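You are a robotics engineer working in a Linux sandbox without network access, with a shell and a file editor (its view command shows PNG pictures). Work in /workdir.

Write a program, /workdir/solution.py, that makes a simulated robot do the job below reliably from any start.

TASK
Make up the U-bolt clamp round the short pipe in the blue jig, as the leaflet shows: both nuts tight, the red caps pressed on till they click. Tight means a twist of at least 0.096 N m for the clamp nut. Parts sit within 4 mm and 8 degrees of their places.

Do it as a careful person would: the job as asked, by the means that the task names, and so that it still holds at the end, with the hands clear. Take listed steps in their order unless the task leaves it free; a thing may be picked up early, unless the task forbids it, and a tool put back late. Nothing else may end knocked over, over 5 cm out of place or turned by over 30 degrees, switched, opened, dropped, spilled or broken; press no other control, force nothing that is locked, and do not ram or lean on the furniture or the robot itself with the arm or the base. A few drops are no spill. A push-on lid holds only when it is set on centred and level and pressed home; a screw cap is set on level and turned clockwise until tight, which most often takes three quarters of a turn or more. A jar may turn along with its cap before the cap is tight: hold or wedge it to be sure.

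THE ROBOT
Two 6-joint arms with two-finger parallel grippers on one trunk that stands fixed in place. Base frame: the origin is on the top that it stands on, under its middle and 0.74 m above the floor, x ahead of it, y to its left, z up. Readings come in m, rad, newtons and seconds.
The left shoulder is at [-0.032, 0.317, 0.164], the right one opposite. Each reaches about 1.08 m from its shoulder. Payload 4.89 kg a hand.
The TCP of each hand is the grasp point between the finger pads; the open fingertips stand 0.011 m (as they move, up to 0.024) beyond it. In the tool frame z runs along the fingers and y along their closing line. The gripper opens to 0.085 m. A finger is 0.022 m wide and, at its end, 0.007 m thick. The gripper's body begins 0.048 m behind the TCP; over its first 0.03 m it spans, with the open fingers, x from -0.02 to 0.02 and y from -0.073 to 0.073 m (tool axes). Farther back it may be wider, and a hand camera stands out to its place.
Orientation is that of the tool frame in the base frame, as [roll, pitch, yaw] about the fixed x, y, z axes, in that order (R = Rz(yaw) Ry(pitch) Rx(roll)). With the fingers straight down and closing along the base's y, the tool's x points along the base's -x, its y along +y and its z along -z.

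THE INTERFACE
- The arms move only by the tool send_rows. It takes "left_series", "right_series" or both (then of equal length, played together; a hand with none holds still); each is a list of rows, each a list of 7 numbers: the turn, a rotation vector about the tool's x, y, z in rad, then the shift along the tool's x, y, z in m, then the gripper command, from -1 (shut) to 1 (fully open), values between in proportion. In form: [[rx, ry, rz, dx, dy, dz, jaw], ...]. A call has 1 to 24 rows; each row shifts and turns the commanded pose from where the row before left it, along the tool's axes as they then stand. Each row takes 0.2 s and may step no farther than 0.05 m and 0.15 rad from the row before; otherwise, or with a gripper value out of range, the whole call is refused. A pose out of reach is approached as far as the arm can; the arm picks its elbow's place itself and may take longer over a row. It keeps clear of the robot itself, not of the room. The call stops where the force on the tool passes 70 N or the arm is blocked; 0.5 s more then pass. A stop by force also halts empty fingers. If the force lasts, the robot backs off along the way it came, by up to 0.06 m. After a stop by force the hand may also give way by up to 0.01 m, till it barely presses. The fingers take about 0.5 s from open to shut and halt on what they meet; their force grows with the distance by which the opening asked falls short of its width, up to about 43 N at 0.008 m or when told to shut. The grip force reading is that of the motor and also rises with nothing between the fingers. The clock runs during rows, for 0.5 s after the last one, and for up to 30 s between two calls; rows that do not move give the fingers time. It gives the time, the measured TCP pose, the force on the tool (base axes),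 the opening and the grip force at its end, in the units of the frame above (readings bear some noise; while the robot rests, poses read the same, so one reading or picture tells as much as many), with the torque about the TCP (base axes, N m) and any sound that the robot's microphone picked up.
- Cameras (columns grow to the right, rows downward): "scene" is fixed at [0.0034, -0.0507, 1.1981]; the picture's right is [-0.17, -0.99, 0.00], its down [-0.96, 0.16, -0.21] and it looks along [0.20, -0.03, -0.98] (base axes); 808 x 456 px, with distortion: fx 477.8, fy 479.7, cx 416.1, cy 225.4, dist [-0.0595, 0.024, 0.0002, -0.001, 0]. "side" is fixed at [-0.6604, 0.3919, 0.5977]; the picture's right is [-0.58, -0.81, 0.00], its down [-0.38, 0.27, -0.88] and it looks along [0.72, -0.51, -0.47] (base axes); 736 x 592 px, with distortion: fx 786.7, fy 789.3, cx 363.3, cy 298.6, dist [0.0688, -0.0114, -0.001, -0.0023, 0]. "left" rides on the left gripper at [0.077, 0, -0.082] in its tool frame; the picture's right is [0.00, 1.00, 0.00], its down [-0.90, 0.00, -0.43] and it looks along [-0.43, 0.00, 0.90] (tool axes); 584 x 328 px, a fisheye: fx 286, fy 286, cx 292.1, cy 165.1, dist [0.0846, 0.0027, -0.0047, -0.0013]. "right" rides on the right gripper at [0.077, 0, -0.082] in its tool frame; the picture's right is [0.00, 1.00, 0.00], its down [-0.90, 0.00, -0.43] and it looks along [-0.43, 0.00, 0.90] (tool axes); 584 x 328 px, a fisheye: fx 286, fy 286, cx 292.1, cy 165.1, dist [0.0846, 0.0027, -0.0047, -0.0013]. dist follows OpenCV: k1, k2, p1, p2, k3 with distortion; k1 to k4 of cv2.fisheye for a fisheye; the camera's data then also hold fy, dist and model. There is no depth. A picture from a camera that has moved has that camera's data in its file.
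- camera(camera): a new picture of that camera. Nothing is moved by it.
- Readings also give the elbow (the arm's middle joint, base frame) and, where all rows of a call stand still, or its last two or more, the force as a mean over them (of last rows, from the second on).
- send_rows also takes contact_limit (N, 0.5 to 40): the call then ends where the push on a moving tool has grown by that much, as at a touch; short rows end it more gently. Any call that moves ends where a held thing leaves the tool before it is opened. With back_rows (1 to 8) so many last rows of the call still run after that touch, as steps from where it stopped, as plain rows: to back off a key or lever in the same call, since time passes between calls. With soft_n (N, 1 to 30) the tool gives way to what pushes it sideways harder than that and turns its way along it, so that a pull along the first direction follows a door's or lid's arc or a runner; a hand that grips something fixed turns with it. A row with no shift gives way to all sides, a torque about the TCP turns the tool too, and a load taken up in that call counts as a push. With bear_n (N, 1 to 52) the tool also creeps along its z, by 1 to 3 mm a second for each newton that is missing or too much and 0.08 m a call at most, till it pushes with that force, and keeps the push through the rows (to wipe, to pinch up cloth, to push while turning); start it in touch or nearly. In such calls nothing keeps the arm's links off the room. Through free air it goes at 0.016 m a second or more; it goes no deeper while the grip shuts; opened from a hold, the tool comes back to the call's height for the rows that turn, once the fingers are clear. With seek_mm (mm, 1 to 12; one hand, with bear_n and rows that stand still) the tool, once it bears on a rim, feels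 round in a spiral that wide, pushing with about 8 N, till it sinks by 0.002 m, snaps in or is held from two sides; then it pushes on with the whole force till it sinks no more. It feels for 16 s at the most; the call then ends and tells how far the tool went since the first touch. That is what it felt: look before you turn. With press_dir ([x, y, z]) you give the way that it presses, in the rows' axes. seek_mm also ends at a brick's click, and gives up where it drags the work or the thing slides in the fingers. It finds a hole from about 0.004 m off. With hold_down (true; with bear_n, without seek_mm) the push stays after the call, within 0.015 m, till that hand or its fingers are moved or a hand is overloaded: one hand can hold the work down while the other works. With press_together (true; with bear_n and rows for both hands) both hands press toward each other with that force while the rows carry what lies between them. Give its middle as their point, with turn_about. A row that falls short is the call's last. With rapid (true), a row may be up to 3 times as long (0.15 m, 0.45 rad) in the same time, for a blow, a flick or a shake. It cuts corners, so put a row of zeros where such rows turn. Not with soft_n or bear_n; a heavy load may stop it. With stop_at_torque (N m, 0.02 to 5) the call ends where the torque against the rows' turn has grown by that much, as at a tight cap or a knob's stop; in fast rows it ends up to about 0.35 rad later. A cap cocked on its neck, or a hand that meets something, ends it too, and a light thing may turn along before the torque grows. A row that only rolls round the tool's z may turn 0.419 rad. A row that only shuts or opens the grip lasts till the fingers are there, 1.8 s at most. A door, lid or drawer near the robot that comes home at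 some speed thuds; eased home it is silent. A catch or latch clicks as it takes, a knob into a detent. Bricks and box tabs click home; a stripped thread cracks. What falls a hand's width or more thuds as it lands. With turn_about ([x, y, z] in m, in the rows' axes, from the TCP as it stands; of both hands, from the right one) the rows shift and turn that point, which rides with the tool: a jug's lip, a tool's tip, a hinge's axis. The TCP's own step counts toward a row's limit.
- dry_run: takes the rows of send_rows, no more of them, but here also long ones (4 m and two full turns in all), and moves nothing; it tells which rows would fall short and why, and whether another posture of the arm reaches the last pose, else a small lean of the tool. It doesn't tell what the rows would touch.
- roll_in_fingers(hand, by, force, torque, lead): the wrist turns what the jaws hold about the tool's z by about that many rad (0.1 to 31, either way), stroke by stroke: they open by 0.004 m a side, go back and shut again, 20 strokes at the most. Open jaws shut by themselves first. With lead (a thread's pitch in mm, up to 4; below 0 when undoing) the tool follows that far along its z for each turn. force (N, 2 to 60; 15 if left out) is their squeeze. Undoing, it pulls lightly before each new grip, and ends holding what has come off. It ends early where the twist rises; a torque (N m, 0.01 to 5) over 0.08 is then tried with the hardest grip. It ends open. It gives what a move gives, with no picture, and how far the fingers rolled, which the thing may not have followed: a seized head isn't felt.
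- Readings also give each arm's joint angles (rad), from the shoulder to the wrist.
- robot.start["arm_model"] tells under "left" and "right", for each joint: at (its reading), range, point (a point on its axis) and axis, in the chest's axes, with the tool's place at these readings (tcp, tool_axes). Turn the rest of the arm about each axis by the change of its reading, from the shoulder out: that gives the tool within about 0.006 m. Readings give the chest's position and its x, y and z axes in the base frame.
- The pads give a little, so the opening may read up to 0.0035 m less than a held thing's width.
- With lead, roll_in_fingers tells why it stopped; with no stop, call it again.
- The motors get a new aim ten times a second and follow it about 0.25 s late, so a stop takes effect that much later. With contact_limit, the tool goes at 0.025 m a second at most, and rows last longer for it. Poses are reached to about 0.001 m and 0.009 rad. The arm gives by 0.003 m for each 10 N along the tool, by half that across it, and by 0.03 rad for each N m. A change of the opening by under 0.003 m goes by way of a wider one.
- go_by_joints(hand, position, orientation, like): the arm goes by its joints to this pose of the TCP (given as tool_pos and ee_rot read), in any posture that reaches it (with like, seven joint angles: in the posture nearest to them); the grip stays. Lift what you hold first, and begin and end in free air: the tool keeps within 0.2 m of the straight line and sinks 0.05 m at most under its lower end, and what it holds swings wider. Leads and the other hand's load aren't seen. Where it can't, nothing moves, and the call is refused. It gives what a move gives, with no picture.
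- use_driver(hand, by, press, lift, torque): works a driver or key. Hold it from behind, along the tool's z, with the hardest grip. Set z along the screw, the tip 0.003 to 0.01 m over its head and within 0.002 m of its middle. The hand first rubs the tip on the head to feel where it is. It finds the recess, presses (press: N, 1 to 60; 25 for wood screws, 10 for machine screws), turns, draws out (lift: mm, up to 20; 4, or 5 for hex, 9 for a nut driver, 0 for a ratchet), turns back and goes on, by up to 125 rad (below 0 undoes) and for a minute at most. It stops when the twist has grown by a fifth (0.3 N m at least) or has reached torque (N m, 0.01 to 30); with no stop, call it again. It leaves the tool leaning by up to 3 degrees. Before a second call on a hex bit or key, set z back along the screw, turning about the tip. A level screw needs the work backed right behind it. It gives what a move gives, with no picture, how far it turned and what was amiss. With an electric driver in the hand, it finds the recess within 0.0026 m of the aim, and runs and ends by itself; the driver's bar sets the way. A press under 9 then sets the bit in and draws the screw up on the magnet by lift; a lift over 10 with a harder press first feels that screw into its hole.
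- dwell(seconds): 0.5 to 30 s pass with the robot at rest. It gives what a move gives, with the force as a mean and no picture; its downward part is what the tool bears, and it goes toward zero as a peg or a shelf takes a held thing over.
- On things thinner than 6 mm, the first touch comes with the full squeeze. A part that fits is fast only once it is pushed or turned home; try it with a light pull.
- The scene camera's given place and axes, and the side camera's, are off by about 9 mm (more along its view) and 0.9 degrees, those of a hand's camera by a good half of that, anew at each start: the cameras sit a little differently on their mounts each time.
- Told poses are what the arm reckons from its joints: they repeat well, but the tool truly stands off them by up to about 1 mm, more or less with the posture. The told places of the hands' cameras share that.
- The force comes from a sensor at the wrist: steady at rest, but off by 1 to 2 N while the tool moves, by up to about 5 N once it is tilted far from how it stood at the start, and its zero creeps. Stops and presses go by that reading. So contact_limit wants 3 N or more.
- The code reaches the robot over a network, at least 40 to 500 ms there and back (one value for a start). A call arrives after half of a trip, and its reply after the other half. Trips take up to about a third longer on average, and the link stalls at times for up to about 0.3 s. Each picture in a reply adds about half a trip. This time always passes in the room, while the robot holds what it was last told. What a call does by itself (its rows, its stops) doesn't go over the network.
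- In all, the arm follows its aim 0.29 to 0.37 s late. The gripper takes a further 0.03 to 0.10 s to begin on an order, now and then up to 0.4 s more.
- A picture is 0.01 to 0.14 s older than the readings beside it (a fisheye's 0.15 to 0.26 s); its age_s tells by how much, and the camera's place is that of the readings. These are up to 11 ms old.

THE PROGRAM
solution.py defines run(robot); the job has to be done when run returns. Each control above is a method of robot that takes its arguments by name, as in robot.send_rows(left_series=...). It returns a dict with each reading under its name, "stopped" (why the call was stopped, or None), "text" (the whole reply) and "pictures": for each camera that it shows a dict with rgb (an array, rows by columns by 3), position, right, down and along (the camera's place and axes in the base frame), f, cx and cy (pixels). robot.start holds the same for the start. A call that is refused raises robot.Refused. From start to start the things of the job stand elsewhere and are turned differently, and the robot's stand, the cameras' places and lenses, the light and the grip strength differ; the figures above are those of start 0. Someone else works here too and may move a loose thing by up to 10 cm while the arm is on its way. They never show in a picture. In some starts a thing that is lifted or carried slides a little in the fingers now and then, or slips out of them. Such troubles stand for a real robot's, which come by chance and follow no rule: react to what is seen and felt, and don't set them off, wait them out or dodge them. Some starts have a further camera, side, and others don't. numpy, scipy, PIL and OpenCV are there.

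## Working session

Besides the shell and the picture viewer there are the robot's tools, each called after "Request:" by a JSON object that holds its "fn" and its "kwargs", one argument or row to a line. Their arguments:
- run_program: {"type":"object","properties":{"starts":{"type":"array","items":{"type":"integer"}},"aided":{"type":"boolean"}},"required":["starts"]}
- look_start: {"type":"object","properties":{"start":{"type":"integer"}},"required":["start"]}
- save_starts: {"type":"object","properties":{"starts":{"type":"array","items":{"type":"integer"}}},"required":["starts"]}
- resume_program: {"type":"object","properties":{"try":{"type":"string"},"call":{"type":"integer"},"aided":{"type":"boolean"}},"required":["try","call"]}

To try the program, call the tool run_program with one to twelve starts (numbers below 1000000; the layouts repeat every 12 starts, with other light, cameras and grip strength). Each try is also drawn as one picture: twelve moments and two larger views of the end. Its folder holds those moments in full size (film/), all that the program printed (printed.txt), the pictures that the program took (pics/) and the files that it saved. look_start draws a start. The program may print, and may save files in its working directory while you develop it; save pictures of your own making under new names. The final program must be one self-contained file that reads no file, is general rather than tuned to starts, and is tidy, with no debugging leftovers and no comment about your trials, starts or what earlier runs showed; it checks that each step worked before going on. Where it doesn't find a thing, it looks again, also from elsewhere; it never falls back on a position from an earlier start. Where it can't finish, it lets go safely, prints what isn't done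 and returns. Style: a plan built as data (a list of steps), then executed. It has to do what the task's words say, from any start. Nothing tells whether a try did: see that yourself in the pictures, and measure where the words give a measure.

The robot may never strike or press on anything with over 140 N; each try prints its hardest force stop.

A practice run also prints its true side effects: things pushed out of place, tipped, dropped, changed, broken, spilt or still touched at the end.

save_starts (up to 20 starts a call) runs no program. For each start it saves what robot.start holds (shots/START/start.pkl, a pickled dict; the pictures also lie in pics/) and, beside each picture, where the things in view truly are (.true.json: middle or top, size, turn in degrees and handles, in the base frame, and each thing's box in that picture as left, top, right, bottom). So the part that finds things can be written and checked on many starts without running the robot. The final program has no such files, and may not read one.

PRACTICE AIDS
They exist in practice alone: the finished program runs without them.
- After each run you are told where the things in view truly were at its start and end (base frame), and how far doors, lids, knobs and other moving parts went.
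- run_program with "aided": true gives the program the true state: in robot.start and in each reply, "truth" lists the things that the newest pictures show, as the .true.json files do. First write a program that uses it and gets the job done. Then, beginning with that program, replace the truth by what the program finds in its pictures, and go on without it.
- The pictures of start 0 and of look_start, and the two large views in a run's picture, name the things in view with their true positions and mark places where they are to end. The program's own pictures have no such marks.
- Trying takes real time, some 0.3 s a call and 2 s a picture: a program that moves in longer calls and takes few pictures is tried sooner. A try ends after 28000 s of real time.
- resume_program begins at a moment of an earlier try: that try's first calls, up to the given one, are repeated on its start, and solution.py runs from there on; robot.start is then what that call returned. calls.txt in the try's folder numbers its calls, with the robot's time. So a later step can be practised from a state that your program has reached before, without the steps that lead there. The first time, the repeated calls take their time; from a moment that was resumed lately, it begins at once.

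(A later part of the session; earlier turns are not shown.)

```bash
cd /workdir; cat src/f_bench.py src/g_handling.py
```

```text
# ---------------------------------------------------------------- the bench

OVERVIEW_HEIGHT, SEARCH_HEIGHT = 0.37, 0.2
NARROW = 0.004


class Bench:
    """The two arms, and what is known of the things in front of them."""

    def __init__(self, robot):
        self.robot, self.reply = robot, robot.start
        self.arms = [Arm(self, hand) for hand in HANDS]
        self.things, self.mounted, self.last_seen, self.tumbled = [], {}, {}, set()
        self.failed, self.clicked = [], False

    @property
    def working_arm(self):
        return min(self.arms, key=lambda arm: arm.parked)

    def known(self, kind):
        return [thing for thing in self.things if thing.kind is kind]

    @property
    def everything(self):
        return self.things + list(self.mounted.values())

    def missing(self, kind):
        loads = [arm.load for arm in self.arms if arm.load]
        return sum(thing.kind is kind for thing in self.everything + loads) < kind.count

    def solids(self, *without):
        return [solid for thing in self.everything if thing not in without for solid in thing.solids]

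    def lose(self, thing, place):
        self.last_seen[thing.kind] = place
        self.tumbled.add(thing.kind)

    @property
    def middle(self):
        return next((jig.pose[:3, 3] for jig in self.known(JIG)), 0.15 * X - 0.1 * Y)

    def grid(self, step):
        """Points all over the work area, which lies round the jig."""
        ticks = np.arange(-0.24 + step / 2, 0.33, step), np.arange(-0.45 + step / 2, 0.52, step)
        return self.middle + corners(*ticks, [0])

    def space(self, arm, opening, travelling=False, without=(), other=None):
        """The arm's obstacles. On a journey it also keeps above whatever may have been moved."""
        x, y, _ = self.middle
        room = [beyond(Y, y + 0.615), beyond(X, x + 0.45),
                hull(corners((x - 0.02, 1), (-1.5, y - 0.53), (0, 0.27))),
                hull(corners((-0.1, 1), (-1.5, y - 0.53), (0, 0.06)))]
        room += next((leaflet.solids for leaflet in self.known(LEAFLET)),
                     [hull(corners((0.25, 1), (-0.6, 0.6), (0, 0.28)))])
        other = PARKED[arm.other.hand] if other is None else other
        capsules = np.vstack([MAST, arm_capsules(arm.other.hand, other)])
        balls = hand_balls(opening)
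        if not travelling:
            things = self.solids(*without) + [beyond(-Z, 0.004)]
            return Space(arm.hand, balls, capsules, room, things, 0.5 * MM, 0.007)
        things = [beyond(-Z, -0.1 if self.missing(HOLDER) else -0.05),
                  hull(self.middle + corners((-0.042, 0.042), (-0.046, 0.046), (0, 0.1)))]
        things += [solid for kind in (UBOLT, PIPE) for t in self.known(kind) for solid in t.solids]
        if arm.load:
            points = carry(arm.grip, arm.load.kind.shape.vertices)
            balls = np.vstack([balls, np.insert(points[::len(points) // 50 + 1], 3, 0, axis=1)])
        return Space(arm.hand, balls, capsules, room, things, 0.012, 0.03)

    def match(self, view, thing, screens):
        """Fit a thing that rests near its pose; there is no support if the colour is wrong."""
        kind = thing.kind
        spin = 0 if kind.folds == ROUND and abs(thing.pose[2, 2]) > 0.9 else 0.005 / kind.radius
        starts = around(thing.pose, 0.003) + [moved(thing.pose, turn=spin * Z)]
        pose, backing = best_fit(view, kind.shape, starts, [0.004, 0.004, 0, 0, 0, spin], screens)
        return Thing(kind, pose, backing * view.coloured(kind, pose, screens))

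    def review(self, view, kinds=LOOSE):
        """Bring what is known up to date with a picture."""
        for thing in [thing for thing in self.things if thing.kind in kinds]:
            if thing in self.things and view.displays(thing, self.hiding(thing), 0.65):
                find = self.match(view, thing, self.solids(thing))
                if find.support > 0.68 * thing.kind.support:
                    thing.pose, thing.support = find.pose, find.support
                else:
                    self.forget(thing)
        edge_map = functools.cache(lambda count: view.edge_map(self.solids()))
        for kind in filter(self.missing, kinds):
            guesses = self.guesses(view, kind, edge_map(len(self.things)))
            finds = [self.match(view, guess, self.solids()) for guess in guesses]
            for find in sorted(finds, key=lambda find: -find.support):
                if (find.support > kind.support and self.missing(kind)
                        and self.plausible(view, find) and self.laden(view, find)):
                    self.things = [thing for thing in self.things if not clash(thing, find)] + [find]

    def forget(self, thing):
        """Drop a thing that is not where it was; its stand may have been moved with it."""
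        self.things = [other for other in self.things
                       if other is not thing and not other.kind.bears(thing.kind)]
        self.last_seen[thing.kind] = thing.centre

    def hiding(self, thing):
        """The solids that may hide a thing, apart from those of its own stand."""
        stands = [other for other in self.things if other.kind.bears(thing.kind)]
        return self.solids(thing, *stands)

    def plausible(self, view, find):
        """A find has its colour, is in plain sight, and stands in nothing that is surer than it."""
        surer = [thing for thing in self.everything
                 if thing.kind not in LOOSE or thing.support >= min(find.support, 0.7)]
        return (view.coloured(find.kind, find.pose, self.solids())
                and view.displays(find, self.hiding(find), 0.78)
                and not any(clash(thing, find) for thing in surer))

    def laden(self, view, stand):
        """Whether a stand shows one of the parts that must still be on it, if there are any."""
        parts = [Thing(kind, stand.pose @ frame(place)) for kind, place in stand.kind.carries
                 if self.missing(kind) and kind not in self.tumbled]
        finds = [self.match(view, part, self.solids() + stand.solids) for part in parts]
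        return not parts or any(find.support > find.kind.support for find in finds)

    def guesses(self, view, kind, edge_map):
        """Likely places of such a thing: on the stand made for it, or anywhere on the bench."""
        sources = [[thing.pose @ frame(place) for thing in self.things
                    for carried, place in thing.kind.carries if carried is kind]]
        if kind in self.tumbled or not any(stand.bears(kind) for stand in LOOSE):
            tumbles = (0,) + (kind.tumbles if kind in self.tumbled else ())
            sources += [view.proposals(edge_map, kind.shape, kind.lies(tumble), self.grid(0.07))
                        for tumble in tumbles]
        for poses in sources:
            finds = (Thing(kind, pose) for pose in poses)
            yield from itertools.islice((find for find in finds if self.plausible(view, find)), 3)

    def lookouts(self, height):
        """Poses from which either hand can look at the bench."""
        tools = np.array([over(place, height, yaw, 0.25)
                          for place in self.grid(0.1) for yaw in turns(4)])
        for arm in self.arms:
            joints = backward(arm.hand, tools)
            for row in np.flatnonzero(self.space(arm, NARROW, True).clearance(joints) > 0):
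                yield Sight(arm, tools[row], arm.screens(tools[row], NARROW, joints[row]))

    def search(self, kinds, enough, near=None, looks=14, height=SEARCH_HEIGHT):
        """Look where most is left unseen, again and again, till enough has been found."""
        if enough():
            return True
        spots = self.grid(0.035)
        odds = 0.2 + np.exp(-(length(spots - self.middle) / 0.35) ** 2)
        if near is not None:
            odds += 40 * np.exp(-(length((spots - near)[:, :2]) / 0.11) ** 2)
        sights, solids = list(self.lookouts(height)), self.solids()
        cover = np.array([sight.covers(spots, solids) for sight in sights])
        for _ in range(min(looks, len(sights))):
            effort = np.array([sight.arm.effort(sight.tool)[0] for sight in sights])
            best = (cover @ odds / (6 + effort)).argmax()
            arm = sights[best].arm
            arm.opening = NARROW
            arm.travel(sights[best].tool)
            self.review(arm.look(), kinds)
            if enough():
                return True
            odds[cover[best]] *= 0.15
            cover[best] = False
        return False

    def jig_lookouts(self, arm):
        """Poses that show the jig from all round, and in different parts of the picture."""
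        space, tools = replace(self.space(arm, FULLY_OPEN, True), berth=0.015), []
        for yaw, side in zip(turns(4), (1, 1, -1, -1)):
            options = [over(self.middle, 0.14, yaw) @ frame((-0.025, side * aside, 0))
                       for aside in (0.06, -0.06, 0)]
            tools += [tool for tool in options if space.clearance_at(tool)[0] > 0][:1 + (yaw == PI)]
        return tools

    def calibrate(self, arm):
        """Learn how the camera sits on the hand, and the jig's pose; returns the views taken."""
        jig, tools, arm.opening = self.known(JIG)[0], self.jig_lookouts(arm), FULLY_OPEN
        if len(tools) < 3:
            raise Setback(f'the {arm.hand} hand cannot get over the jig')
        views = []
        for tool in sorted(tools, key=lambda tool: backward(arm.hand, tool)[0, 5]):
            arm.travel(tool)
            views.append(arm.look())
        arm.jig = jig.pose = adjust_mount(arm, views, JIG.shape, jig.pose)
        return views


# ---------------------------------------------------------------- handling

CARRY_HEIGHT, HOVER_HEIGHT, STAND_OFF = 0.122, 0.15, 0.045
STUD_HEIGHT, UBOLT_SEAT = 0.096, frame(0.007 * Z)


@dataclass
class Grasp:
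    """A way to take a thing: the tool's pose (hold) in the frame of the thing, spun about z."""
    arm: Arm
    thing: Thing
    spin: float
    hold: np.ndarray
    plain: bool
    roomy: bool

    @property
    def tool(self):
        return self.thing.pose @ turned(Z, self.spin) @ self.hold

    @property
    def opening(self):
        return self.thing.kind.width + (0.017 if self.roomy else 0.008)

    @property
    def hover(self):
        return max(HOVER_HEIGHT, self.tool[2, 3] + STAND_OFF + 0.03)

    def possible(self):
        arm, near = self.arm, moved(self.tool, STAND_OFF * Z)
        if not arm.can_descend(self.tool, self.opening, [self.thing], self.roomy):
            return False
        sight = Sight(arm, near, arm.screens(near, self.opening, backward(arm.hand, near)[0]))
        return sight.displays(self.thing, arm.bench.hiding(self.thing), 0.7)


def hold_on(kind, tilt=0.0, aside=0.0):
    x, z, depth = np.array(kind.hold) * MM
    return over((x, 0), z, 0, tilt) @ frame((aside, 0, depth - fingertip(kind.width)))


def holds(thing):
    """Ways to hold a thing, each with its cost: tilted, off centre or shallow ones cost more."""
    kind = thing.kind
    tips = corners((-0.011, 0.011), [0], [fingertip(kind.width)])
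    for spin, tilt, aside in itertools.product(
            turns(kind.folds), np.arange(-4, 5) * PI / 16, (0, -0.004, 0.004, -0.008, 0.008)):
        hold = hold_on(kind, tilt, aside)
        tool = thing.pose @ turned(Z, spin) @ hold
        if tool[2, 2] < -0.65 and abs(tool[2, 1]) < 0.1:
            short = max(0.5 * MM - carry(tool, tips)[:, 2].min(), 0) / -tool[2, 2]
            plain = kind is UBOLT or not (tilt or aside)
            if short < (kind.hold[2] - 0.5) * MM:
                cost = 30 * (not plain) + 40 * tilt ** 2 + 800 * abs(aside) + 4000 * short
                yield cost, spin, hold @ frame(-short * Z), plain


def choose_grasp(bench, step):
    """The cheapest possible grasp of a part for this step, unlike any that has failed."""
    options = []
    for thing in bench.known(step.kind):
        for (cost, *way), arm in itertools.product(holds(thing), bench.arms):
            tool = Grasp(arm, thing, *way, True).tool
            cost += arm.effort(tool)[0] + 25 * max(length(tool[:3, 3] - arm_root(arm.hand)) - 0.5, 0)
            for shift, turn in (difference(tool, failed) for failed in bench.failed):
                cost += 45 * np.exp(-length(shift) / 0.012 - length(turn * (5, 5, 0.5)))
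            if np.isfinite(cost):
                options += [(cost + 12 * (not roomy), Grasp(arm, thing, *way, roomy))
                            for roomy in (True, False)]
    for _, grasp in sorted(options, key=lambda option: option[0]):
        if grasp.possible() and (not grasp.plain or seats(grasp.arm, step, grasp.hold)):
            return grasp
    for thing in bench.known(step.kind):
        bench.forget(thing)
    raise Setback(f'neither hand can get at the {step.kind.name}')


def seats(arm, step, hold):
    """The poses of the step's seat that the arm can reach with this hold, the nearest first."""
    poses = [arm.jig @ step.seat @ turned(Z, yaw) for yaw in turns(2)]
    work = [*arm.bench.known(JIG), *arm.bench.mounted.values()]
    poses = [pose for pose in poses if arm.can_descend(pose @ hold, step.kind.width + 0.012, work)]
    return sorted(poses, key=lambda pose: arm.effort(pose @ hold)[0])


def pick_up(grasp):
    """Come down on a thing, looking twice on the way, grip it and lift it."""
    arm, thing, bench = grasp.arm, grasp.thing, grasp.arm.bench
    arm.opening = grasp.opening
    bench.failed.append(grasp.tool)
    arm.travel(at_height(grasp.tool, grasp.hover))
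    for _ in range(2):
        bench.review(arm.look())
        if thing not in bench.things:
            bench.failed.pop()
            raise Setback(f'the {thing.kind.name} is not where it was seen')
        if arm.feel(moved(grasp.tool, STAND_OFF * Z), 5):
            raise Setback(f'something is in the way to the {thing.kind.name}')
    arm.settle(moved(grasp.tool, (STAND_OFF - 0.005) * Z))
    if arm.feel(grasp.tool) and arm.tool[2, 3] > grasp.tool[2, 3] + 0.002:
        raise Setback(f'the fingers met something over the {thing.kind.name}')
    arm.jaws(thing.kind.width - SQUEEZE)
    if abs(arm.read('opening') - thing.kind.width) > 0.002:
        bench.forget(thing)
        raise Setback(f'the fingers did not close squarely on the {thing.kind.name}')
    bench.failed.pop()
    bench.things.remove(thing)
    arm.load = Thing(thing.kind, thing.pose @ turned(Z, grasp.spin))
    arm.grip = inverse(at_height(grasp.tool, arm.tool[2, 3])) @ arm.load.pose
    arm.glide(moved(arm.aim, 0.02 * Z), 0.006)
    arm.rise(carrying(arm, arm.load.pose)[2, 3])


def underside(arm, pose):
    return carry(pose, arm.load.kind.shape.vertices)[:, 2].min()


def carrying(arm, pose, height=CARRY_HEIGHT):
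    """The tool's pose that holds the load over this pose, with its underside at this height."""
    return moved(pose, (height - underside(arm, pose)) * Z) @ inverse(arm.grip)


def lower(arm, pose):
    """Feel the load straight down to the pose; returns how far above it the load has stopped.

    Where it rubs on the way, the hand goes on from where that has pushed it to.
    """
    force, pace = (7, 0.003) if arm.load.kind.large else (3, 0.0015)
    left = (arm.tool @ arm.grip - pose)[2, 3]
    for _ in range(8):
        arm.feel(moved(arm.aim, -(left + 0.004) * Z), force, pace)
        before, left = left, (arm.tool @ arm.grip - pose)[2, 3]
        if left < 0.003 or before - left < 0.5 * MM or pose[2, 3] + left > STUD_HEIGHT - 0.004:
            break
    return left


def measure_grip(arm, view, felt=False):
    """See how the load sits in the fingers now.

    A picture does not tell how far off the load is. Unless that has just been felt, a small
    shift is taken to be across the fingers, and a large one to be a slide along them.
    """
    kind = arm.load.kind
    shifts = [0 * X, 1.5 * X, -1.5 * X, -3 * X] + [z * Z for z in range(4, 25 if kind.large else 9, 3)]
    starts = [view.tool @ frame(shift * MM) @ arm.grip for shift in shifts]
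    slack = [0.003, 0.0003, 0, 0, 0.04 * kind.large, 0.03 * (kind is UBOLT)]
    pose, backing = best_fit(view, kind.shape, starts, slack, axes=view.tool[:3, :3])
    if backing > 0.33:
        grip, held = inverse(view.tool) @ pose, np.insert(kind.hold[:2], 1, 0) * MM
        shift, ray = carry(grip, held) - [carry(arm.grip, held), arm.mount[:3, 3]]
        across, along = (ray * shift[axis] / ray[axis] for axis in (2, 0))
        slid = not felt and (shift - across)[0] > 1.8 * MM
        arm.grip = moved(grip, -(along if slid else across))


def measure_studs(arm, view):
    """How the U-bolt's tips stand off their place, as a motion; it has some play in the jig."""
    upright = arm.jig @ UBOLT_SEAT
    screens = arm.load.kind.shape.solids_at(view.tool @ arm.grip)
    screens += [solid for thing in arm.bench.mounted.values() if thing.kind in (NUT, CAP)
                for solid in thing.solids]
    pose, backing = best_fit(view, STUD_TIPS, around(upright, 0.0012),
                             [0.001, 0.002, 0, 0, 0, 0.02], screens, reaches=(3, 2, 1.5))
    return pose @ inverse(upright) if backing > 0.4 else np.eye(4)


def free_place(arm):
    """A clear place on the bench where the load can be stood, and taken again from above."""
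    bench, kind, start = arm.bench, arm.load.kind, arm.load.centre
    spots = bench.grid(0.025)
    room = solid_distances(spots + 0.004 * Z, bench.solids()).min(1)
    spots = spots[(room > kind.radius + 0.012) & (spots[:, 0] > 0.1)]
    for spot in sorted(spots, key=lambda spot: length(spot - bench.middle) + length(spot - start)):
        poses = np.array([frame(spot, yaw * Z) for yaw in turns(12)])
        for pose in poses[arm.effort(poses @ inverse(arm.grip)).argsort()]:
            if all(arm.can_descend(pose @ hold, kind.width + 0.025, roomy=True)
                   for hold in (inverse(arm.grip), hold_on(kind))):
                return pose
    raise Setback(f'there is no free place for the {kind.name}')


def put_down(arm, pose):
    kind = arm.load.kind
    arm.travel(carrying(arm, pose))
    measure_grip(arm, arm.look())
    arm.glide(carrying(arm, pose))
    arm.feel(moved(pose, 0.012 * Z) @ inverse(arm.grip))
    lower(arm, pose)
    arm.bench.things.append(Thing(kind, pose))
    arm.release(kind.width + 0.012)
    arm.rise(HOVER_HEIGHT)


def fetch(bench, step):
    """Get the step's part into a hand, upright; an awkward one goes by way of a free place."""
    kind = step.kind
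    for _ in range(6):
        arm = next((arm for arm in bench.arms if arm.load), None)
        if arm and arm.ready:
            return arm
        if arm:
            put_down(arm, free_place(arm))
        elif bench.search(LOOSE, lambda: bench.known(kind), bench.last_seen.get(kind)):
            grasp = choose_grasp(bench, step)
            grasp.arm.ready = grasp.plain
            pick_up(grasp)
        else:
            bench.tumbled.add(kind)
            raise Setback(f'no {kind.name} is to be seen')
    raise Setback(f'the {kind.name} could not be taken upright')
```

```bash
cd /workdir; cat src/h_task.py; cat dev/harness.py dev/resume.py dev/case.py dev/ed.py dev/off.py build.py
```

```text
# ---------------------------------------------------------------- the job

ATTEMPTS = 8
PITCH = 1.75 * MM
NUT_HOME, NUT_HEIGHT, CAP_TOP, LEG = 0.0745, 0.01, 0.1026, 28
SNUG, TIGHT = 0.07, 0.18
POKES = MM * np.array([0 * X, 0 * X, X, -X, Y, -Y, 2 * X, -2 * X])


@dataclass(eq=False)
class Step:
    """One step of the job. place is where its part sits (mm) and yaw its turn, in the jig's frame."""
    name: str
    action: object
    kind: Kind = None
    place: tuple = (0, 0, 0)
    yaw: float = 0.0

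    @property
    def seat(self):
        return frame(np.array(self.place) * MM, self.yaw * Z)


def find_jig(bench, step):
    for arm in bench.arms:
        if not arm.parked:
            arm.rise(OVERVIEW_HEIGHT)
    fixtures = LEAFLET, JIG
    if not bench.search(fixtures, lambda: not any(map(bench.missing, fixtures)),
                        bench.middle + 0.15 * X, height=OVERVIEW_HEIGHT):
        raise Setback('the jig or the leaflet is not to be seen')
    for arm in sorted(bench.arms, key=lambda arm: arm.parked):
        if arm.jig is None:
            for view in bench.calibrate(arm):
                bench.review(view)


def find_parts(bench, step):
    bench.search(LOOSE, lambda: not any(map(bench.missing, LOOSE)))
    absent = [kind.name for kind in LOOSE if kind.hold and bench.missing(kind)]
    if absent:
        raise Setback('not to be seen: ' + ', '.join(absent))


def mount(bench, step):
    if step not in bench.mounted:
        insert(fetch(bench, step), step)
    inspect(bench, step)


def insert(arm, step):
    """Line the load up by sight and feel it down onto its seat; try a little aside if it balks."""
    kind, seat = step.kind, nearest_seat(arm, step, inverse(arm.grip))
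    lookout = carrying(arm, seat) @ frame(0.03 * Y * (kind in (PIPE, SADDLE)))
    arm.bench.clicked = felt = False
    arm.travel(lookout)
    for poke in POKES:
        view = arm.look()
        measure_grip(arm, view, felt)
        aim = moved(seat if kind is UBOLT else measure_studs(arm, view) @ seat, poke)
        arm.glide(carrying(arm, aim))
        arm.settle(carrying(arm, aim, STUD_HEIGHT + 0.008))
        left = lower(arm, aim)
        if left < 0.0045:
            arm.bench.mounted[step] = Thing(kind, aim)
            arm.release(kind.width + 0.012)
            arm.rise(HOVER_HEIGHT)
            return
        excess = aim[2, 3] + left - STUD_HEIGHT
        felt = excess > 1.5 * MM
        if felt:
            arm.grip = moved(arm.grip, excess * Z)
        arm.rise(lookout[2, 3])
        arm.glide(lookout)
    raise Setback(f'the {kind.name} does not go down onto its seat')


def nearest_seat(arm, step, hold):
    for seat in seats(arm, step, hold):
        return seat
    raise Setback(f'the {arm.hand} hand cannot reach the place of the {step.kind.name}')


def inspect(bench, step):
    """Look, from several sides if need be, whether the step's part lies on its seat."""
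    arm, thing = bench.working_arm, bench.mounted[step]
    arm.opening = FULLY_OPEN
    for tool in sorted(bench.jig_lookouts(arm), key=lambda tool: arm.effort(tool)[0]):
        arm.travel(tool)
        slack = [0.002, 0.002, 0.001, 0, 0, 0 if thing.kind.folds == ROUND else 0.05]
        view, screens = arm.look(), bench.solids(thing)
        pose, backing = best_fit(view, thing.kind.shape, around(thing.pose, 0.0015), slack, screens,
                                 reaches=(3, 2, 1.5))
        if (backing > 0.42 and view.coloured(thing.kind, pose, screens)
                and length(difference(pose, thing.pose)[0]) < 0.004):
            return
    del bench.mounted[step]
    bench.lose(thing, thing.centre)
    raise Setback(f'the {thing.kind.name} does not lie on its seat')


def stand_over(bench, step, opening):
    """Bring the empty hand over the step's stud; returns the arm and its pose there."""
    arm = bench.working_arm
    tool = at_height(nearest_seat(arm, step, hold_on(step.kind)) @ DOWN, HOVER_HEIGHT)
    arm.opening = opening
    arm.travel(tool)
    return arm, tool


def screw(bench, step, angle, torque):
    """Turn a nut by the angle, or till it resists. Returns whether it stood fast."""
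    arm, tool = stand_over(bench, step, NUT.width + 0.012)
    reach = fingertip(NUT.width)
    working = at_height(tool, NUT_HOME + 0.0015 + PITCH * angle / (2 * PI) + reach)
    arm.settle(at_height(tool, STUD_HEIGHT + 0.003 + reach))
    if arm.feel(working) and arm.tool[2, 3] > working[2, 3] + 0.002:
        raise Setback('the fingers do not go down beside the nut')
    rolled, resisted = arm.roll(angle, torque, PITCH)
    if arm.read('opening') < NUT.width + 0.006:
        raise Setback('there is no nut between the fingers')
    if resisted:
        arm.glide(at_height(arm.aim, NUT_HOME + NUT_HEIGHT + 0.004 + reach))
        arm.jaws(NUT.width - 0.0045)
        if arm.read('opening') > NUT.width - 0.0025:
            raise Setback('the nut binds before it is down')
        arm.jaws(NUT.width + 0.012)
        bench.mounted[step].pose = at_height(bench.mounted[step].pose, NUT_HOME)
    arm.rise(HOVER_HEIGHT)
    return resisted and rolled < 0.5


def run_down(bench, step):
    for angle, nut in itertools.product((16, 15), bench.mounted):
        if nut.kind is NUT:
            screw(bench, nut, angle, SNUG)


def tighten(bench, step):
    """Turn the nuts by turns, so that the saddle stays level, till neither gives any more."""
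    for _ in range(6):
        if all([screw(bench, nut, 4, TIGHT) for nut in bench.mounted if nut.kind is NUT]):
            return
    raise Setback('the nuts do not come tight')


def press_cap(bench, step):
    """Press on the cap with the shut fingertips till its click is heard."""
    top = CAP_TOP + fingertip(MM)
    for force in (9, 16, 25):
        arm, tool = stand_over(bench, step, MM)
        arm.settle(at_height(tool, top + 0.008))
        arm.feel(at_height(tool, top - 0.006), 3, 0.0015)
        arm.press(force)
        if bench.clicked:
            return
    raise Setback('the cap does not click')


def set_upright(bench, step):
    """The clamp can roll in the jig: nudge it to and fro between the open fingers, ever less."""
    arm, tool = stand_over(bench, step, FULLY_OPEN)
    astride = at_height(tool, CAP_TOP - 0.008 + fingertip(FULLY_OPEN))
    arm.settle(moved(astride, 0.016 * Z))
    if arm.feel(astride):
        raise Setback('the fingers do not go down beside the caps')
    for sway in (11, -10.2, 9.4, -8.6, 7.8, 0):
        arm.glide(astride @ frame(sway * MM * Y), 0.002)
    arm.rise(HOVER_HEIGHT)
    view = arm.look()
    for seat in (arm.jig @ done.seat for done in bench.mounted if done.kind is CAP):
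        cap = bench.match(view, Thing(CAP, seat), ())
        if cap.support < 0.4 or abs((inverse(seat) @ cap.pose)[1, 3]) > 0.0025:
            raise Setback('the clamp does not stand upright')


def stand_back(bench, step):
    for arm in bench.arms:
        arm.park()
    if not all(arm.parked for arm in bench.arms):
        raise Setback('a hand is not clear')


PLAN = [
    Step('find the jig', find_jig),
    Step('find the parts', find_parts),
    Step('stand the U-bolt in the jig', mount, UBOLT, (0, 0, 7)),
    Step('lay the pipe between its legs', mount, PIPE, (0, 0, 20.5)),
    Step('put the saddle over the legs', mount, SADDLE, (0, 0, 55), PI / 2),
    Step('put on the left washer', mount, WASHER, (0, 28, 71.5)),
    Step('put on the right washer', mount, WASHER, (0, -28, 71.5)),
    Step('put on the left nut', mount, NUT, (0, 28, 85)),
    Step('put on the right nut', mount, NUT, (0, -28, 85)),
    Step('run both nuts down', run_down),
    Step('tighten both nuts', tighten),
    Step('put on the left cap', mount, CAP, (0, 28, 88)),
    Step('press the left cap till it clicks', press_cap, CAP, (0, 28, 88)),
    Step('put on the right cap', mount, CAP, (0, -28, 88)),
    Step('press the right cap till it clicks', press_cap, CAP, (0, -28, 88)),
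    Step('set the clamp upright', set_upright, CAP, (0, 0, 88)),
    Step('clear the hands', stand_back),
]


def back_off(bench):
    """Let go of whatever is not properly held, and draw the hands up out of the work."""
    for arm in bench.arms:
        if arm.load:
            arm.rise(carrying(arm, arm.aim @ arm.grip)[2, 3])
        elif arm.aim[2, 3] < HOVER_HEIGHT:
            arm.release(arm.read('opening') + 0.008 * (arm.read('grasp_force') > 3))
            arm.rise(HOVER_HEIGHT)


def give_up(bench, step):
    """Put back what is in a hand, and clear the hands."""
    for arm in bench.arms:
        if arm.load:
            put_down(arm, arm.load.pose)
    stand_back(bench, step)


def carry_out(bench, step):
    for attempt in range(ATTEMPTS):
        try:
            if attempt:
                back_off(bench)
            step.action(bench, step)
            return True
        except Setback as setback:
            print(f'{step.name}: {setback}')
    return False


def run(robot):
    bench = Bench(robot)
    for done, step in enumerate(PLAN):
        if not carry_out(bench, step):
            carry_out(bench, Step('let go', give_up))
            print('Not done: ' + '; '.join(step.name for step in PLAN[done:-1] or [step]))
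            return
    print('The clamp is made up: both nuts are tight and both caps have clicked.')
# development only: logs calls, saves views, compares with the layout's true places
import pickle,time,sys,os,glob
sys.path.insert(0,'/workdir/dev'); import lay
np.set_printoptions(precision=4,suppress=True,linewidth=200)
NAMES={'U-bolt':'u-bolt','pipe':'short pipe','washer':'clamp washer','nut':'clamp nut','cap':'red thread cap','holder':'black holder'}
class Dev: n=0; log=None; truth=None; t0=time.time()
def log(*a):
    if Dev.log is None: Dev.log=open('log.txt','w')
    print(*a,file=Dev.log,flush=True)
def stack():
    f=sys._getframe(2); names=[]
    while f and f.f_code.co_name!='run': names.append(f.f_code.co_name); f=f.f_back
    return '<'.join([n for n in names if n not in('send','call')][:3])
_call,_look,_pic,_match=Arm.call,Arm.look,Arm.picture,Bench.match
def call(s,control,**kw):
    Dev.n+=1; r=_call(s,control,**kw)
    extra={k:v for k,v in r.items() if not k.startswith(('left_','right_','chest','stopped','head')) and 'joints allow' not in k and k not in('t','text','pictures','truth','arm_model')}
    log(f'#{Dev.n}',stack(),s.hand[0],r['t'],f'cpu{time.process_time():.0f}',(s.tool[:3,3]*1000).round(1),'F',s.read('contact_force'),'op',s.read('opening'),s.read('grasp_force'),'TOUCH' if 'as much as was asked' in (r['stopped'] or '') else r['stopped'] or '',extra or '')
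    return r
def picture(s):
    Dev.n+=1; r=s.bench.robot.camera(camera=s.hand); Dev.truth=r.get('truth'); Dev.pic=r['pictures'][s.hand]; return Dev.pic
def look(s):
    v=_look(s); v.n=Dev.n; b=s.bench; tag=stack().split('<')[0]
    pickle.dump(dict(Dev.pic,tool=v.tool,hand=s.hand,opening=s.read('opening'),joints=s.joints,truth=Dev.truth,mount=s.mount,grip=s.grip,load=s.load and s.load.kind.name,jig=s.jig,
        things=[(t.kind.name,t.pose) for t in b.things],mounted=[(t.kind.name,t.pose) for t in b.mounted.values()]),open(f'v{Dev.n:03d}_{tag}.pkl','wb'))
    pickle.dump({a.hand:(a.mount,a.jig) for a in b.arms},open('cal.pkl','wb'))
    log(f'#{Dev.n} look',stack())
    return v
def near(kind,c):
    T=[t for t in Dev.truth or [] if t['name']==NAMES.get(kind.name,kind.name)]
    return min(T,key=lambda t:length(t['centre']-c)) if T else None
def match(s,view,thing,screens):
    f=_match(s,view,thing,screens); t=near(f.kind,f.centre); keep=thing in s.things
    if keep or f.support>.4: log(f"    {'keep' if keep else 'scan'} v{view.n} {f.kind.name} {(f.centre[:2]*1000).round(1)} {f.support:.2f}",f"err {length((t['centre']-f.centre)[:2])*1000:.1f}" if t else '')
    return f
_best=best_fit
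def best_fit(view,shape,guesses,*a,**k):
    pose,sup=_best(view,shape,guesses,*a,**k); fr=sys._getframe(1); who=fr.f_code.co_name
    if who in('measure_grip','measure_studs','inspect'):
        A=view.tool[:3,:3].T if who=='measure_grip' else np.eye(3); sh,tu=difference(guesses[0],pose); kind=next((k for k in LOOSE if k.shape is shape),UBOLT)
        V=kind.shape.vertices; c=carry(pose,(V.min(0)+V.max(0))/2); t=near(kind,c)
        log(f'    FIT {who} v{view.n} {kind.name} {sup:.2f} d',(A@sh*1000).round(1),np.degrees(A@tu).round(1),*(['true-fit',(A@(t['centre']-c)*1000).round(1),'tilt',t['tilt']] if t else []))
        if who=='inspect' and Dev.truth: log('    TRUE',' '.join(f"{t['name'].split()[-1]}{np.round((t['centre']-view.arm.jig[:3,3])*1000).astype(int).tolist()}t{t['tilt']}" for t in Dev.truth if 'centre' in t and length((t['centre']-view.arm.jig[:3,3])[:2])<.06))
    return pose,sup
def setback(s,*a): Exception.__init__(s,*a); log('SETBACK',*a)
Setback.__init__=setback
_carry=carry_out
def carry_out(b,step):
    log('STEP',step.name,f'#{Dev.n}'); return _carry(b,step)
_pick=pick_up
def pick_up(g):
    log('GRASP',g.thing.kind.name,g.arm.hand,'plain' if g.plain else 'relay','roomy' if g.roomy else 'tight',(g.tool[:3,3]*1000).round(0),g.tool[:3,2].round(2)); return _pick(g)
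Arm.call,Arm.look,Arm.picture,Bench.match=call,look,picture,match
_settle=Arm.settle
def settle(s,goal):
    log('    AIM',(goal[:3,3]*1000).round(1)); return _settle(s,goal)
Arm.settle=settle
_mg=measure_grip
def measure_grip(arm,view,*a):
    _mg(arm,view,*a); k=arm.load.kind; V=k.shape.vertices; m=(V.min(0)+V.max(0))/2; c=carry(view.tool@arm.grip,m); t=near(k,c); A=view.tool[:3,:3].T
    log(f'    GRIP {k.name} est',((carry(arm.grip,m)-carry(inverse(hold_on(k)),m))*1000).round(1),*(['true-est',(A@(t['centre']-c)*1000).round(1),'tilt',t['tilt'],'yaw',round((t['yaw']-np.degrees(np.arctan2(view.tool[1,1],view.tool[0,1]))+45)%90-45)] if t else []),'toolx',view.tool[:2,0].round(1))
_lower=lower
def lower(arm,pose):
    k=arm.load.kind; r=_lower(arm,pose); log(f'    LOWER {k.name} left {r*1000:.1f}'); return r
# development only: rebuild the bench from a saved view, and go on from a step
def rebuilt(robot,d,call):
    f=[f for f in sorted(glob.glob(f'/workdir/runs/{d}/v*.pkl')) if int(f.split('/')[-1][1:4])<=call][-1]; p=pickle.load(open(f,'rb')); cal=pickle.load(open(f'/workdir/runs/{d}/cal.pkl','rb'))
    b=Bench(robot); K={k.name:k for k in LOOSE+(JIG,LEAFLET)}
    for a in b.arms: a.mount,a.jig=cal[a.hand]; a.opening=a.read('opening')
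    b.things=[Thing(K[n],P) for n,P in p['things']]
    for s,(n,P) in zip([s for s in PLAN if s.action is mount],p['mounted']): b.mounted[s]=Thing(K[n],P)
    return b
def go_on(b,name,last=None):
    names=[s.name for s in PLAN]
    for s in PLAN[names.index(name):names.index(last)+1 if last else None]:
        if not carry_out(b,s): print('FAILED',s.name); return False
    return True
exec(open('/workdir/dev/case.py').read())
def run(robot):
    b=rebuilt(robot,'017_start20',399)
    go_on(b,'set the clamp upright')
def sub(f,a,b):
    s=open(f).read(); assert a in s,(f,a); open(f,'w').write(s.replace(a,b,1))
def between(f,a,b,new):
    s=open(f).read(); i=s.index(a); j=s.index(b,i); open(f,'w').write(s[:i]+new+s[j:])
G,S,V,M,A,B,H,T=('/workdir/src/'+n+'.py' for n in 'a_geometry b_shapes c_vision d_motion e_arm f_bench g_handling h_task'.split())
# offline helpers on saved views
import glob,pickle,sys,time,os
sys.path.insert(0,'/workdir/dev'); import lay
for f in sorted(glob.glob('/workdir/src/*.py')): exec(compile(open(f).read(),f,'exec'))
np.set_printoptions(precision=3,suppress=True,linewidth=220)
NAMES={'U-bolt':'u-bolt','pipe':'short pipe','washer':'clamp washer','nut':'clamp nut','cap':'red thread cap','holder':'black holder'}
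KINDS={k.name:k for k in LOOSE+(JIG,LEAFLET)}
class FakeArm(Arm):
    def __init__(s,hand): s.hand=hand; s.load=None
    @property
    def other(s): return FakeArm('left' if s.hand=='right' else 'right')
def load(f,arms=None):
    p=pickle.load(open(f,'rb')); arms={} if arms is None else arms
    if p['hand'] not in arms:
        a=arms[p['hand']]=FakeArm(p['hand']); a.lens=p; a.mount=p['mount']; a.told_mount=inverse(p['tool'])@Arm.camera_pose(p)
    a=arms[p['hand']]; v=View(a,p['tool'],a.screens(p['tool'],p['opening'],p['joints']),p['rgb']); v.p=p; v.f=f; v.name=f.split('/')[-2].replace('start','')+'/'+f.split('/')[-1][1:4]; return v
def startno(d): return int(d.split('start')[1].split('/')[0].split('_')[0])
def truejig(d):
    l=startno(d)%12; return frame((.14,-.03,0) if l==0 else (.19,-.03,0) if l in(3,5,10) else (.19,-.08,0))
def truepose(t):
    return frame([*t['centre'][:2],max(0,t['foot_top_z'][0]) if t['name']!='short pipe' else t['centre'][2]-.021],Z*(np.radians(t['yaw'])+(0 if t['name']=='saddle' else PI/2)))
def truths(v): return [Thing(k,truepose(t)) for k in LOOSE for t in v.p['truth'] or [] if t['name']==NAMES.get(k.name,k.name)]
def zoom(view,centre,items=(),half=32,k=6,screens=(),text=''):
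    c=np.round(view.project(np.array(centre))).astype(int); o=c-half
    im=cv2.warpAffine(view.p['rgb'][...,::-1],np.array([[k,0,-k*o[0]+(k-1)/2],[0,k,-k*o[1]+(k-1)/2]]),(2*half*k,)*2,flags=cv2.INTER_CUBIC)
    for shape,pose in items:
        pts,_=view.outline(shape,pose,screens)
        for u in view.project(carry(pose,pts)): cv2.circle(im,tuple(np.round((u-o+.5)*k-.5).astype(int).tolist()),1,(0,255,0),-1)
    cv2.putText(im,view.name+' '+text,(3,12),0,0.42,(0,255,255),1)
    return im
def sheet(ims,cols,name='/tmp/m.png'):
    ims=list(ims)
    while len(ims)%cols: ims.append(ims[0]*0)
    cv2.imwrite(name,np.vstack([np.hstack(ims[i:i+cols]) for i in range(0,len(ims),cols)]))
def survey_views(pattern='01[34]_*'):
    M=pickle.load(open('/workdir/dev/mounts.pkl','rb'))
    for d in sorted(glob.glob('/workdir/runs/'+pattern)):
        arms={}
        for f in sorted(glob.glob(d+'/v*.pkl')):
            v=load(f,arms)
            if (d,v.arm.hand) in M and v.tool[2,3]<.3:
                v.arm.mount=M[d,v.arm.hand]; v.T=truths(v); v.fixed=[Thing(JIG,truejig(d))]+[Thing(LEAFLET,p) for n,p in v.p['things'] if n=='leaflet']; yield v
def others(v,t): return [s for o in v.T+v.fixed if o is not t for s in o.solids]
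import glob,sys
src=''.join(open(f).read() for f in sorted(glob.glob('/workdir/src/*.py')))
for f in sys.argv[1:]: src+='\n\n'+open(f'/workdir/dev/{f}.py').read()
open('/workdir/solution.py','w').write(src); import runpy; runpy.run_path('/workdir/solution.py')['run']
print(src.count('\n'),'lines')
```

```bash
cd /workdir; ls runs | tail -20; for s in 27 31; do echo == $s; grep -n "STEP stand the U" runs/024_start$s/log.txt; awk '/STEP stand the U/{f=1} f' runs/024_start$s/log.txt | grep -v "keep\|scan" | head -50 | cut -c1-220; done
```

```text
014_start30
014_start31
014_start32
014_start34
015_start20
015_start21
015_start28
015_start31
017_start20
017_start21
017_start23
017_start28
024_start22
024_start24
024_start25
024_start26
024_start27
024_start29
024_start30
024_start31
== 27
146:STEP stand the U-bolt in the jig #53
STEP stand the U-bolt in the jig #53
GRASP U-bolt right plain roomy [230. 180.  88.] [ 0.  0. -1.]
#54 follow<travel<pick_up r 165.8 cpu63 [229.7 179.9 162.6] F [-0.1, 0.2, 0.1] op 0.0851 0.1  
#55 look pick_up<pick_up<fetch
#56 feel<pick_up<pick_up r 168.8 cpu63 [229.4 179.3 133.2] F [0.1, 0.0, 0.4] op 0.0851 0.1  
#57 look pick_up<pick_up<fetch
#58 feel<pick_up<pick_up r 170.4 cpu63 [229.4 179.3 133.2] F [0.0, -0.1, 0.6] op 0.0851 0.0  
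    AIM [229.4 179.7 127.8]
#59 glide<settle<settle r 171.6 cpu63 [229.5 179.3 128.1] F [-0.1, 0.2, 0.5] op 0.0851 0.1  
#60 feel<pick_up<pick_up r 174.7 cpu63 [229.3 179.3  88.3] F [-0.1, 0.1, 0.9] op 0.0851 0.1  
#61 jaws<pick_up<pick_up r 175.8 cpu63 [229.4 179.3  88.8] F [0.1, 0.0, 1.9] op 0.0677 23.3  
#62 glide<pick_up<pick_up r 177.5 cpu63 [229.6 179.3 107.8] F [-0.1, 0.1, -1.7] op 0.0677 22.3  
#63 glide<rise<pick_up r 179.2 cpu63 [229.3 179.5 204.7] F [-0.1, 0.0, -1.7] op 0.0677 22.6  
#64 follow<travel<insert r 181.6 cpu63 [190.4 -30.2 204.3] F [0.1, 0.4, 0.0] op 0.0573 0.0 stopped in row 7 (right hand): the held thing left the tool; the commanded pose is now the measured one 
SETBACK the U-bolt slipped out of the fingers
#65 follow<travel<search r 184.8 cpu65 [199.7 -29.6 200.8] F [-0.6, -0.3, 0.3] op 0.0044 0.0  
#66 look search<fetch<mount
#67 follow<travel<search r 191.8 cpu70 [ 299.8 -130.2  199.4] F [-0.9, 0.0, 0.1] op 0.0044 0.2  
#68 look search<fetch<mount
#69 follow<travel<search r 199.5 cpu75 [300.6 -30.1 200.1] F [0.1, -0.2, 1.2] op 0.0044 0.1  
#70 look search<fetch<mount
#71 follow<travel<search r 205.0 cpu78 [199.6  69.7 199.2] F [0.4, 0.1, 1.0] op 0.0044 0.0  
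#72 look search<fetch<mount
#73 follow<travel<search r 212.3 cpu82 [300.3 269.4 200.5] F [-0.8, 0.1, 0.4] op 0.0044 0.0  
#74 look search<fetch<mount
#75 follow<travel<search r 219.5 cpu86 [ 199.2 -129.   198.7] F [0.3, 0.5, 1.2] op 0.0044 0.1  
#76 look search<fetch<mount
#77 follow<travel<search r 225.5 cpu90 [ 299.2 -330.6  200.5] F [0.1, 0.2, 1.3] op 0.0044 0.0  
#78 look search<fetch<mount
#79 follow<travel<search r 233.8 cpu92 [219.7 151.1 202.9] F [0.1, 0.2, -0.7] op 0.0044 0.0  
#80 follow<travel<search r 234.9 cpu92 [200.5 170.7 199.8] F [0.4, 0.1, -0.6] op 0.0044 0.0  
#81 look search<fetch<mount
#82 follow<travel<search r 241.3 cpu96 [299.3 369.4 199.2] F [-0.6, -0.2, -0.5] op 0.0044 0.1  
#83 look search<fetch<mount
#84 follow<travel<search r 247.3 cpu99 [100.3 171.  200.4] F [-0.2, -0.2, 0.3] op 0.0044 0.0  
#85 look search<fetch<mount
#86 follow<travel<search r 253.9 cpu102 [  99.4 -130.4  200.4] F [-0.4, 0.4, 0.5] op 0.0044 0.0  
#87 look search<fetch<mount
#88 follow<travel<search r 259.7 cpu106 [ 298.9 -230.9  199.8] F [-1.0, 0.2, 0.3] op 0.0044 0.0  
#89 look search<fetch<mount
#90 follow<travel<search r 270.0 cpu111 [ 400.5 -229.9  199.8] F [-0.2, 0.3, 0.3] op 0.0044 0.0  
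#91 follow<travel<search r 271.0 cpu111 [ 400.3 -230.   199.7] F [0.2, 0.2, 0.4] op 0.0044 0.0  
#92 look search<fetch<mount
#93 follow<travel<search r 276.5 cpu114 [200.1 -29.9 200.2] F [0.8, 0.2, 0.2] op 0.0044 0.1  
#94 look search<fetch<mount
SETBACK no U-bolt is to be seen
#95 follow<travel<search r 284.1 cpu120 [ 99.4 -30.2 200.1] F [0.7, 0.7, 0.2] op 0.0044 0.0  
#96 look search<fetch<mount
#97 follow<travel<search r 290.9 cpu125 [200.  -29.8 200. ] F [0.5, -0.1, 0.3] op 0.0044 0.1  
#98 look search<fetch<mount
== 31
125:STEP stand the U-bolt in the jig #49
STEP stand the U-bolt in the jig #49
GRASP U-bolt right plain roomy [287. 116.  88.] [-0.  0. -1.]
#50 follow<travel<pick_up r 166.1 cpu66 [287.5 115.3 163.7] F [-0.2, 0.1, 0.1] op 0.0853 0.0  
#51 look pick_up<pick_up<fetch
#52 feel<pick_up<pick_up r 169.3 cpu66 [286.2 115.  132.5] F [0.3, -0.1, 0.5] op 0.0853 0.1  
#53 look pick_up<pick_up<fetch
#54 feel<pick_up<pick_up r 171.3 cpu67 [286.2 115.  132.6] F [0.0, 0.0, 0.4] op 0.0853 0.0  
    AIM [286.3 115.7 127.8]
#55 glide<settle<settle r 172.7 cpu67 [285.1 115.2 127.3] F [0.5, 0.1, 0.1] op 0.0853 0.0  
#56 glide<settle<settle r 173.9 cpu67 [286.4 116.  127.4] F [0.2, 0.2, 0.1] op 0.0853 0.0  
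#57 feel<pick_up<pick_up r 177.2 cpu67 [286.6 116.1  87.8] F [0.1, 0.3, 0.5] op 0.0853 0.0  
#58 jaws<pick_up<pick_up r 178.7 cpu67 [286.6 115.8  88.1] F [-0.1, -1.1, 1.7] op 0.0677 36.0  
#59 glide<pick_up<pick_up r 180.6 cpu67 [286.5 115.7 108.3] F [0.2, -0.1, -2.2] op 0.0677 35.7  
#60 glide<rise<pick_up r 182.7 cpu67 [286.2 115.2 202.9] F [0.3, -0.4, -0.4] op 0.0572 0.1 stopped in row 5 (right hand): the held thing left the tool; the commanded pose is now the measured one 
SETBACK the U-bolt slipped out of the fingers
#61 follow<travel<search r 185.8 cpu68 [299.4 120.7 200.5] F [-0.4, -0.5, -0.8] op 0.004 0.1  
#62 look search<fetch<mount
#63 follow<travel<search r 192.7 cpu73 [201.   19.4 200.3] F [0.1, -0.2, -0.2] op 0.004 0.0  
#64 look search<fetch<mount
#65 follow<travel<search r 199.9 cpu78 [400.3 -78.8 198.8] F [-0.2, -0.1, -0.7] op 0.004 0.2  
#66 look search<fetch<mount
#67 follow<travel<search r 207.8 cpu82 [ 99.7 -78.3 200.1] F [0.3, 0.0, -0.2] op 0.004 0.0  
#68 look search<fetch<mount
#69 follow<travel<search r 215.0 cpu86 [200.4 220.8 200.8] F [-0.8, -0.6, -0.7] op 0.004 0.1  
#70 look search<fetch<mount
#71 follow<park<travel r 225.0 cpu90 [ 83.7  75.7 539.3] F [0.7, 0.2, 0.0] op 0.004 0.0  
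#72 follow<park<travel r 229.9 cpu90 [-218.9 -309.   700.2] F [0.3, 0.3, -0.1] op 0.004 0.0  
#73 follow<travel<search l 235.7 cpu90 [303.    8.6 263.2] F [0.6, -0.2, 0.9] op 0.0032 0.0  
#74 follow<travel<search l 237.1 cpu90 [299.6  21.1 199.6] F [0.6, 0.3, 0.4] op 0.0032 0.0  
#75 look search<fetch<mount
GRASP U-bolt left plain roomy [288. 118.  88.] [-0.19 -0.01 -0.98]
#76 follow<travel<pick_up l 244.4 cpu93 [287.7 117.5 162.7] F [0.9, -0.7, 1.0] op 0.0853 0.0  
#77 look pick_up<pick_up<fetch
SETBACK the U-bolt is not where it was seen
#78 follow<travel<search l 253.0 cpu100 [300.2 120.3 200. ] F [0.2, -1.7, 0.1] op 0.0032 0.1  
#79 look search<fetch<mount
#80 follow<travel<search l 260.5 cpu105 [200.5  20.4 200. ] F [0.9, 0.1, 0.3] op 0.0032 0.1  
#81 look search<fetch<mount
#82 follow<travel<search l 268.6 cpu109 [299.8  20.2 200.1] F [-0.2, -0.1, 0.8] op 0.0032 0.1  
#83 look search<fetch<mount
#84 follow<travel<search l 276.3 cpu113 [ 300.5 -179.   200.2] F [0.9, 0.6, 0.3] op 0.0032 0.0  
#85 look search<fetch<mount
#86 follow<travel<search l 284.5 cpu117 [399.6 220.4 198.5] F [0.5, 0.0, 0.2] op 0.0032 0.0  
#87 look search<fetch<mount
#88 follow<travel<search l 293.7 cpu121 [300.5 220.2 199.7] F [1.1, 0.0, 0.3] op 0.0032 0.0  
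#89 follow<travel<search l 294.8 cpu121 [300.6 220.2 199.6] F [1.2, -0.2, 0.3] op 0.0032 0.1  
#90 look search<fetch<mount
GRASP U-bolt left plain roomy [288. 120.  88.] [-0.19 -0.01 -0.98]
#91 follow<travel<pick_up l 304.6 cpu125 [288.5 120.3 163.3] F [0.5, -0.4, 0.2] op 0.0853 0.2  
#92 look pick_up<pick_up<fetch
```

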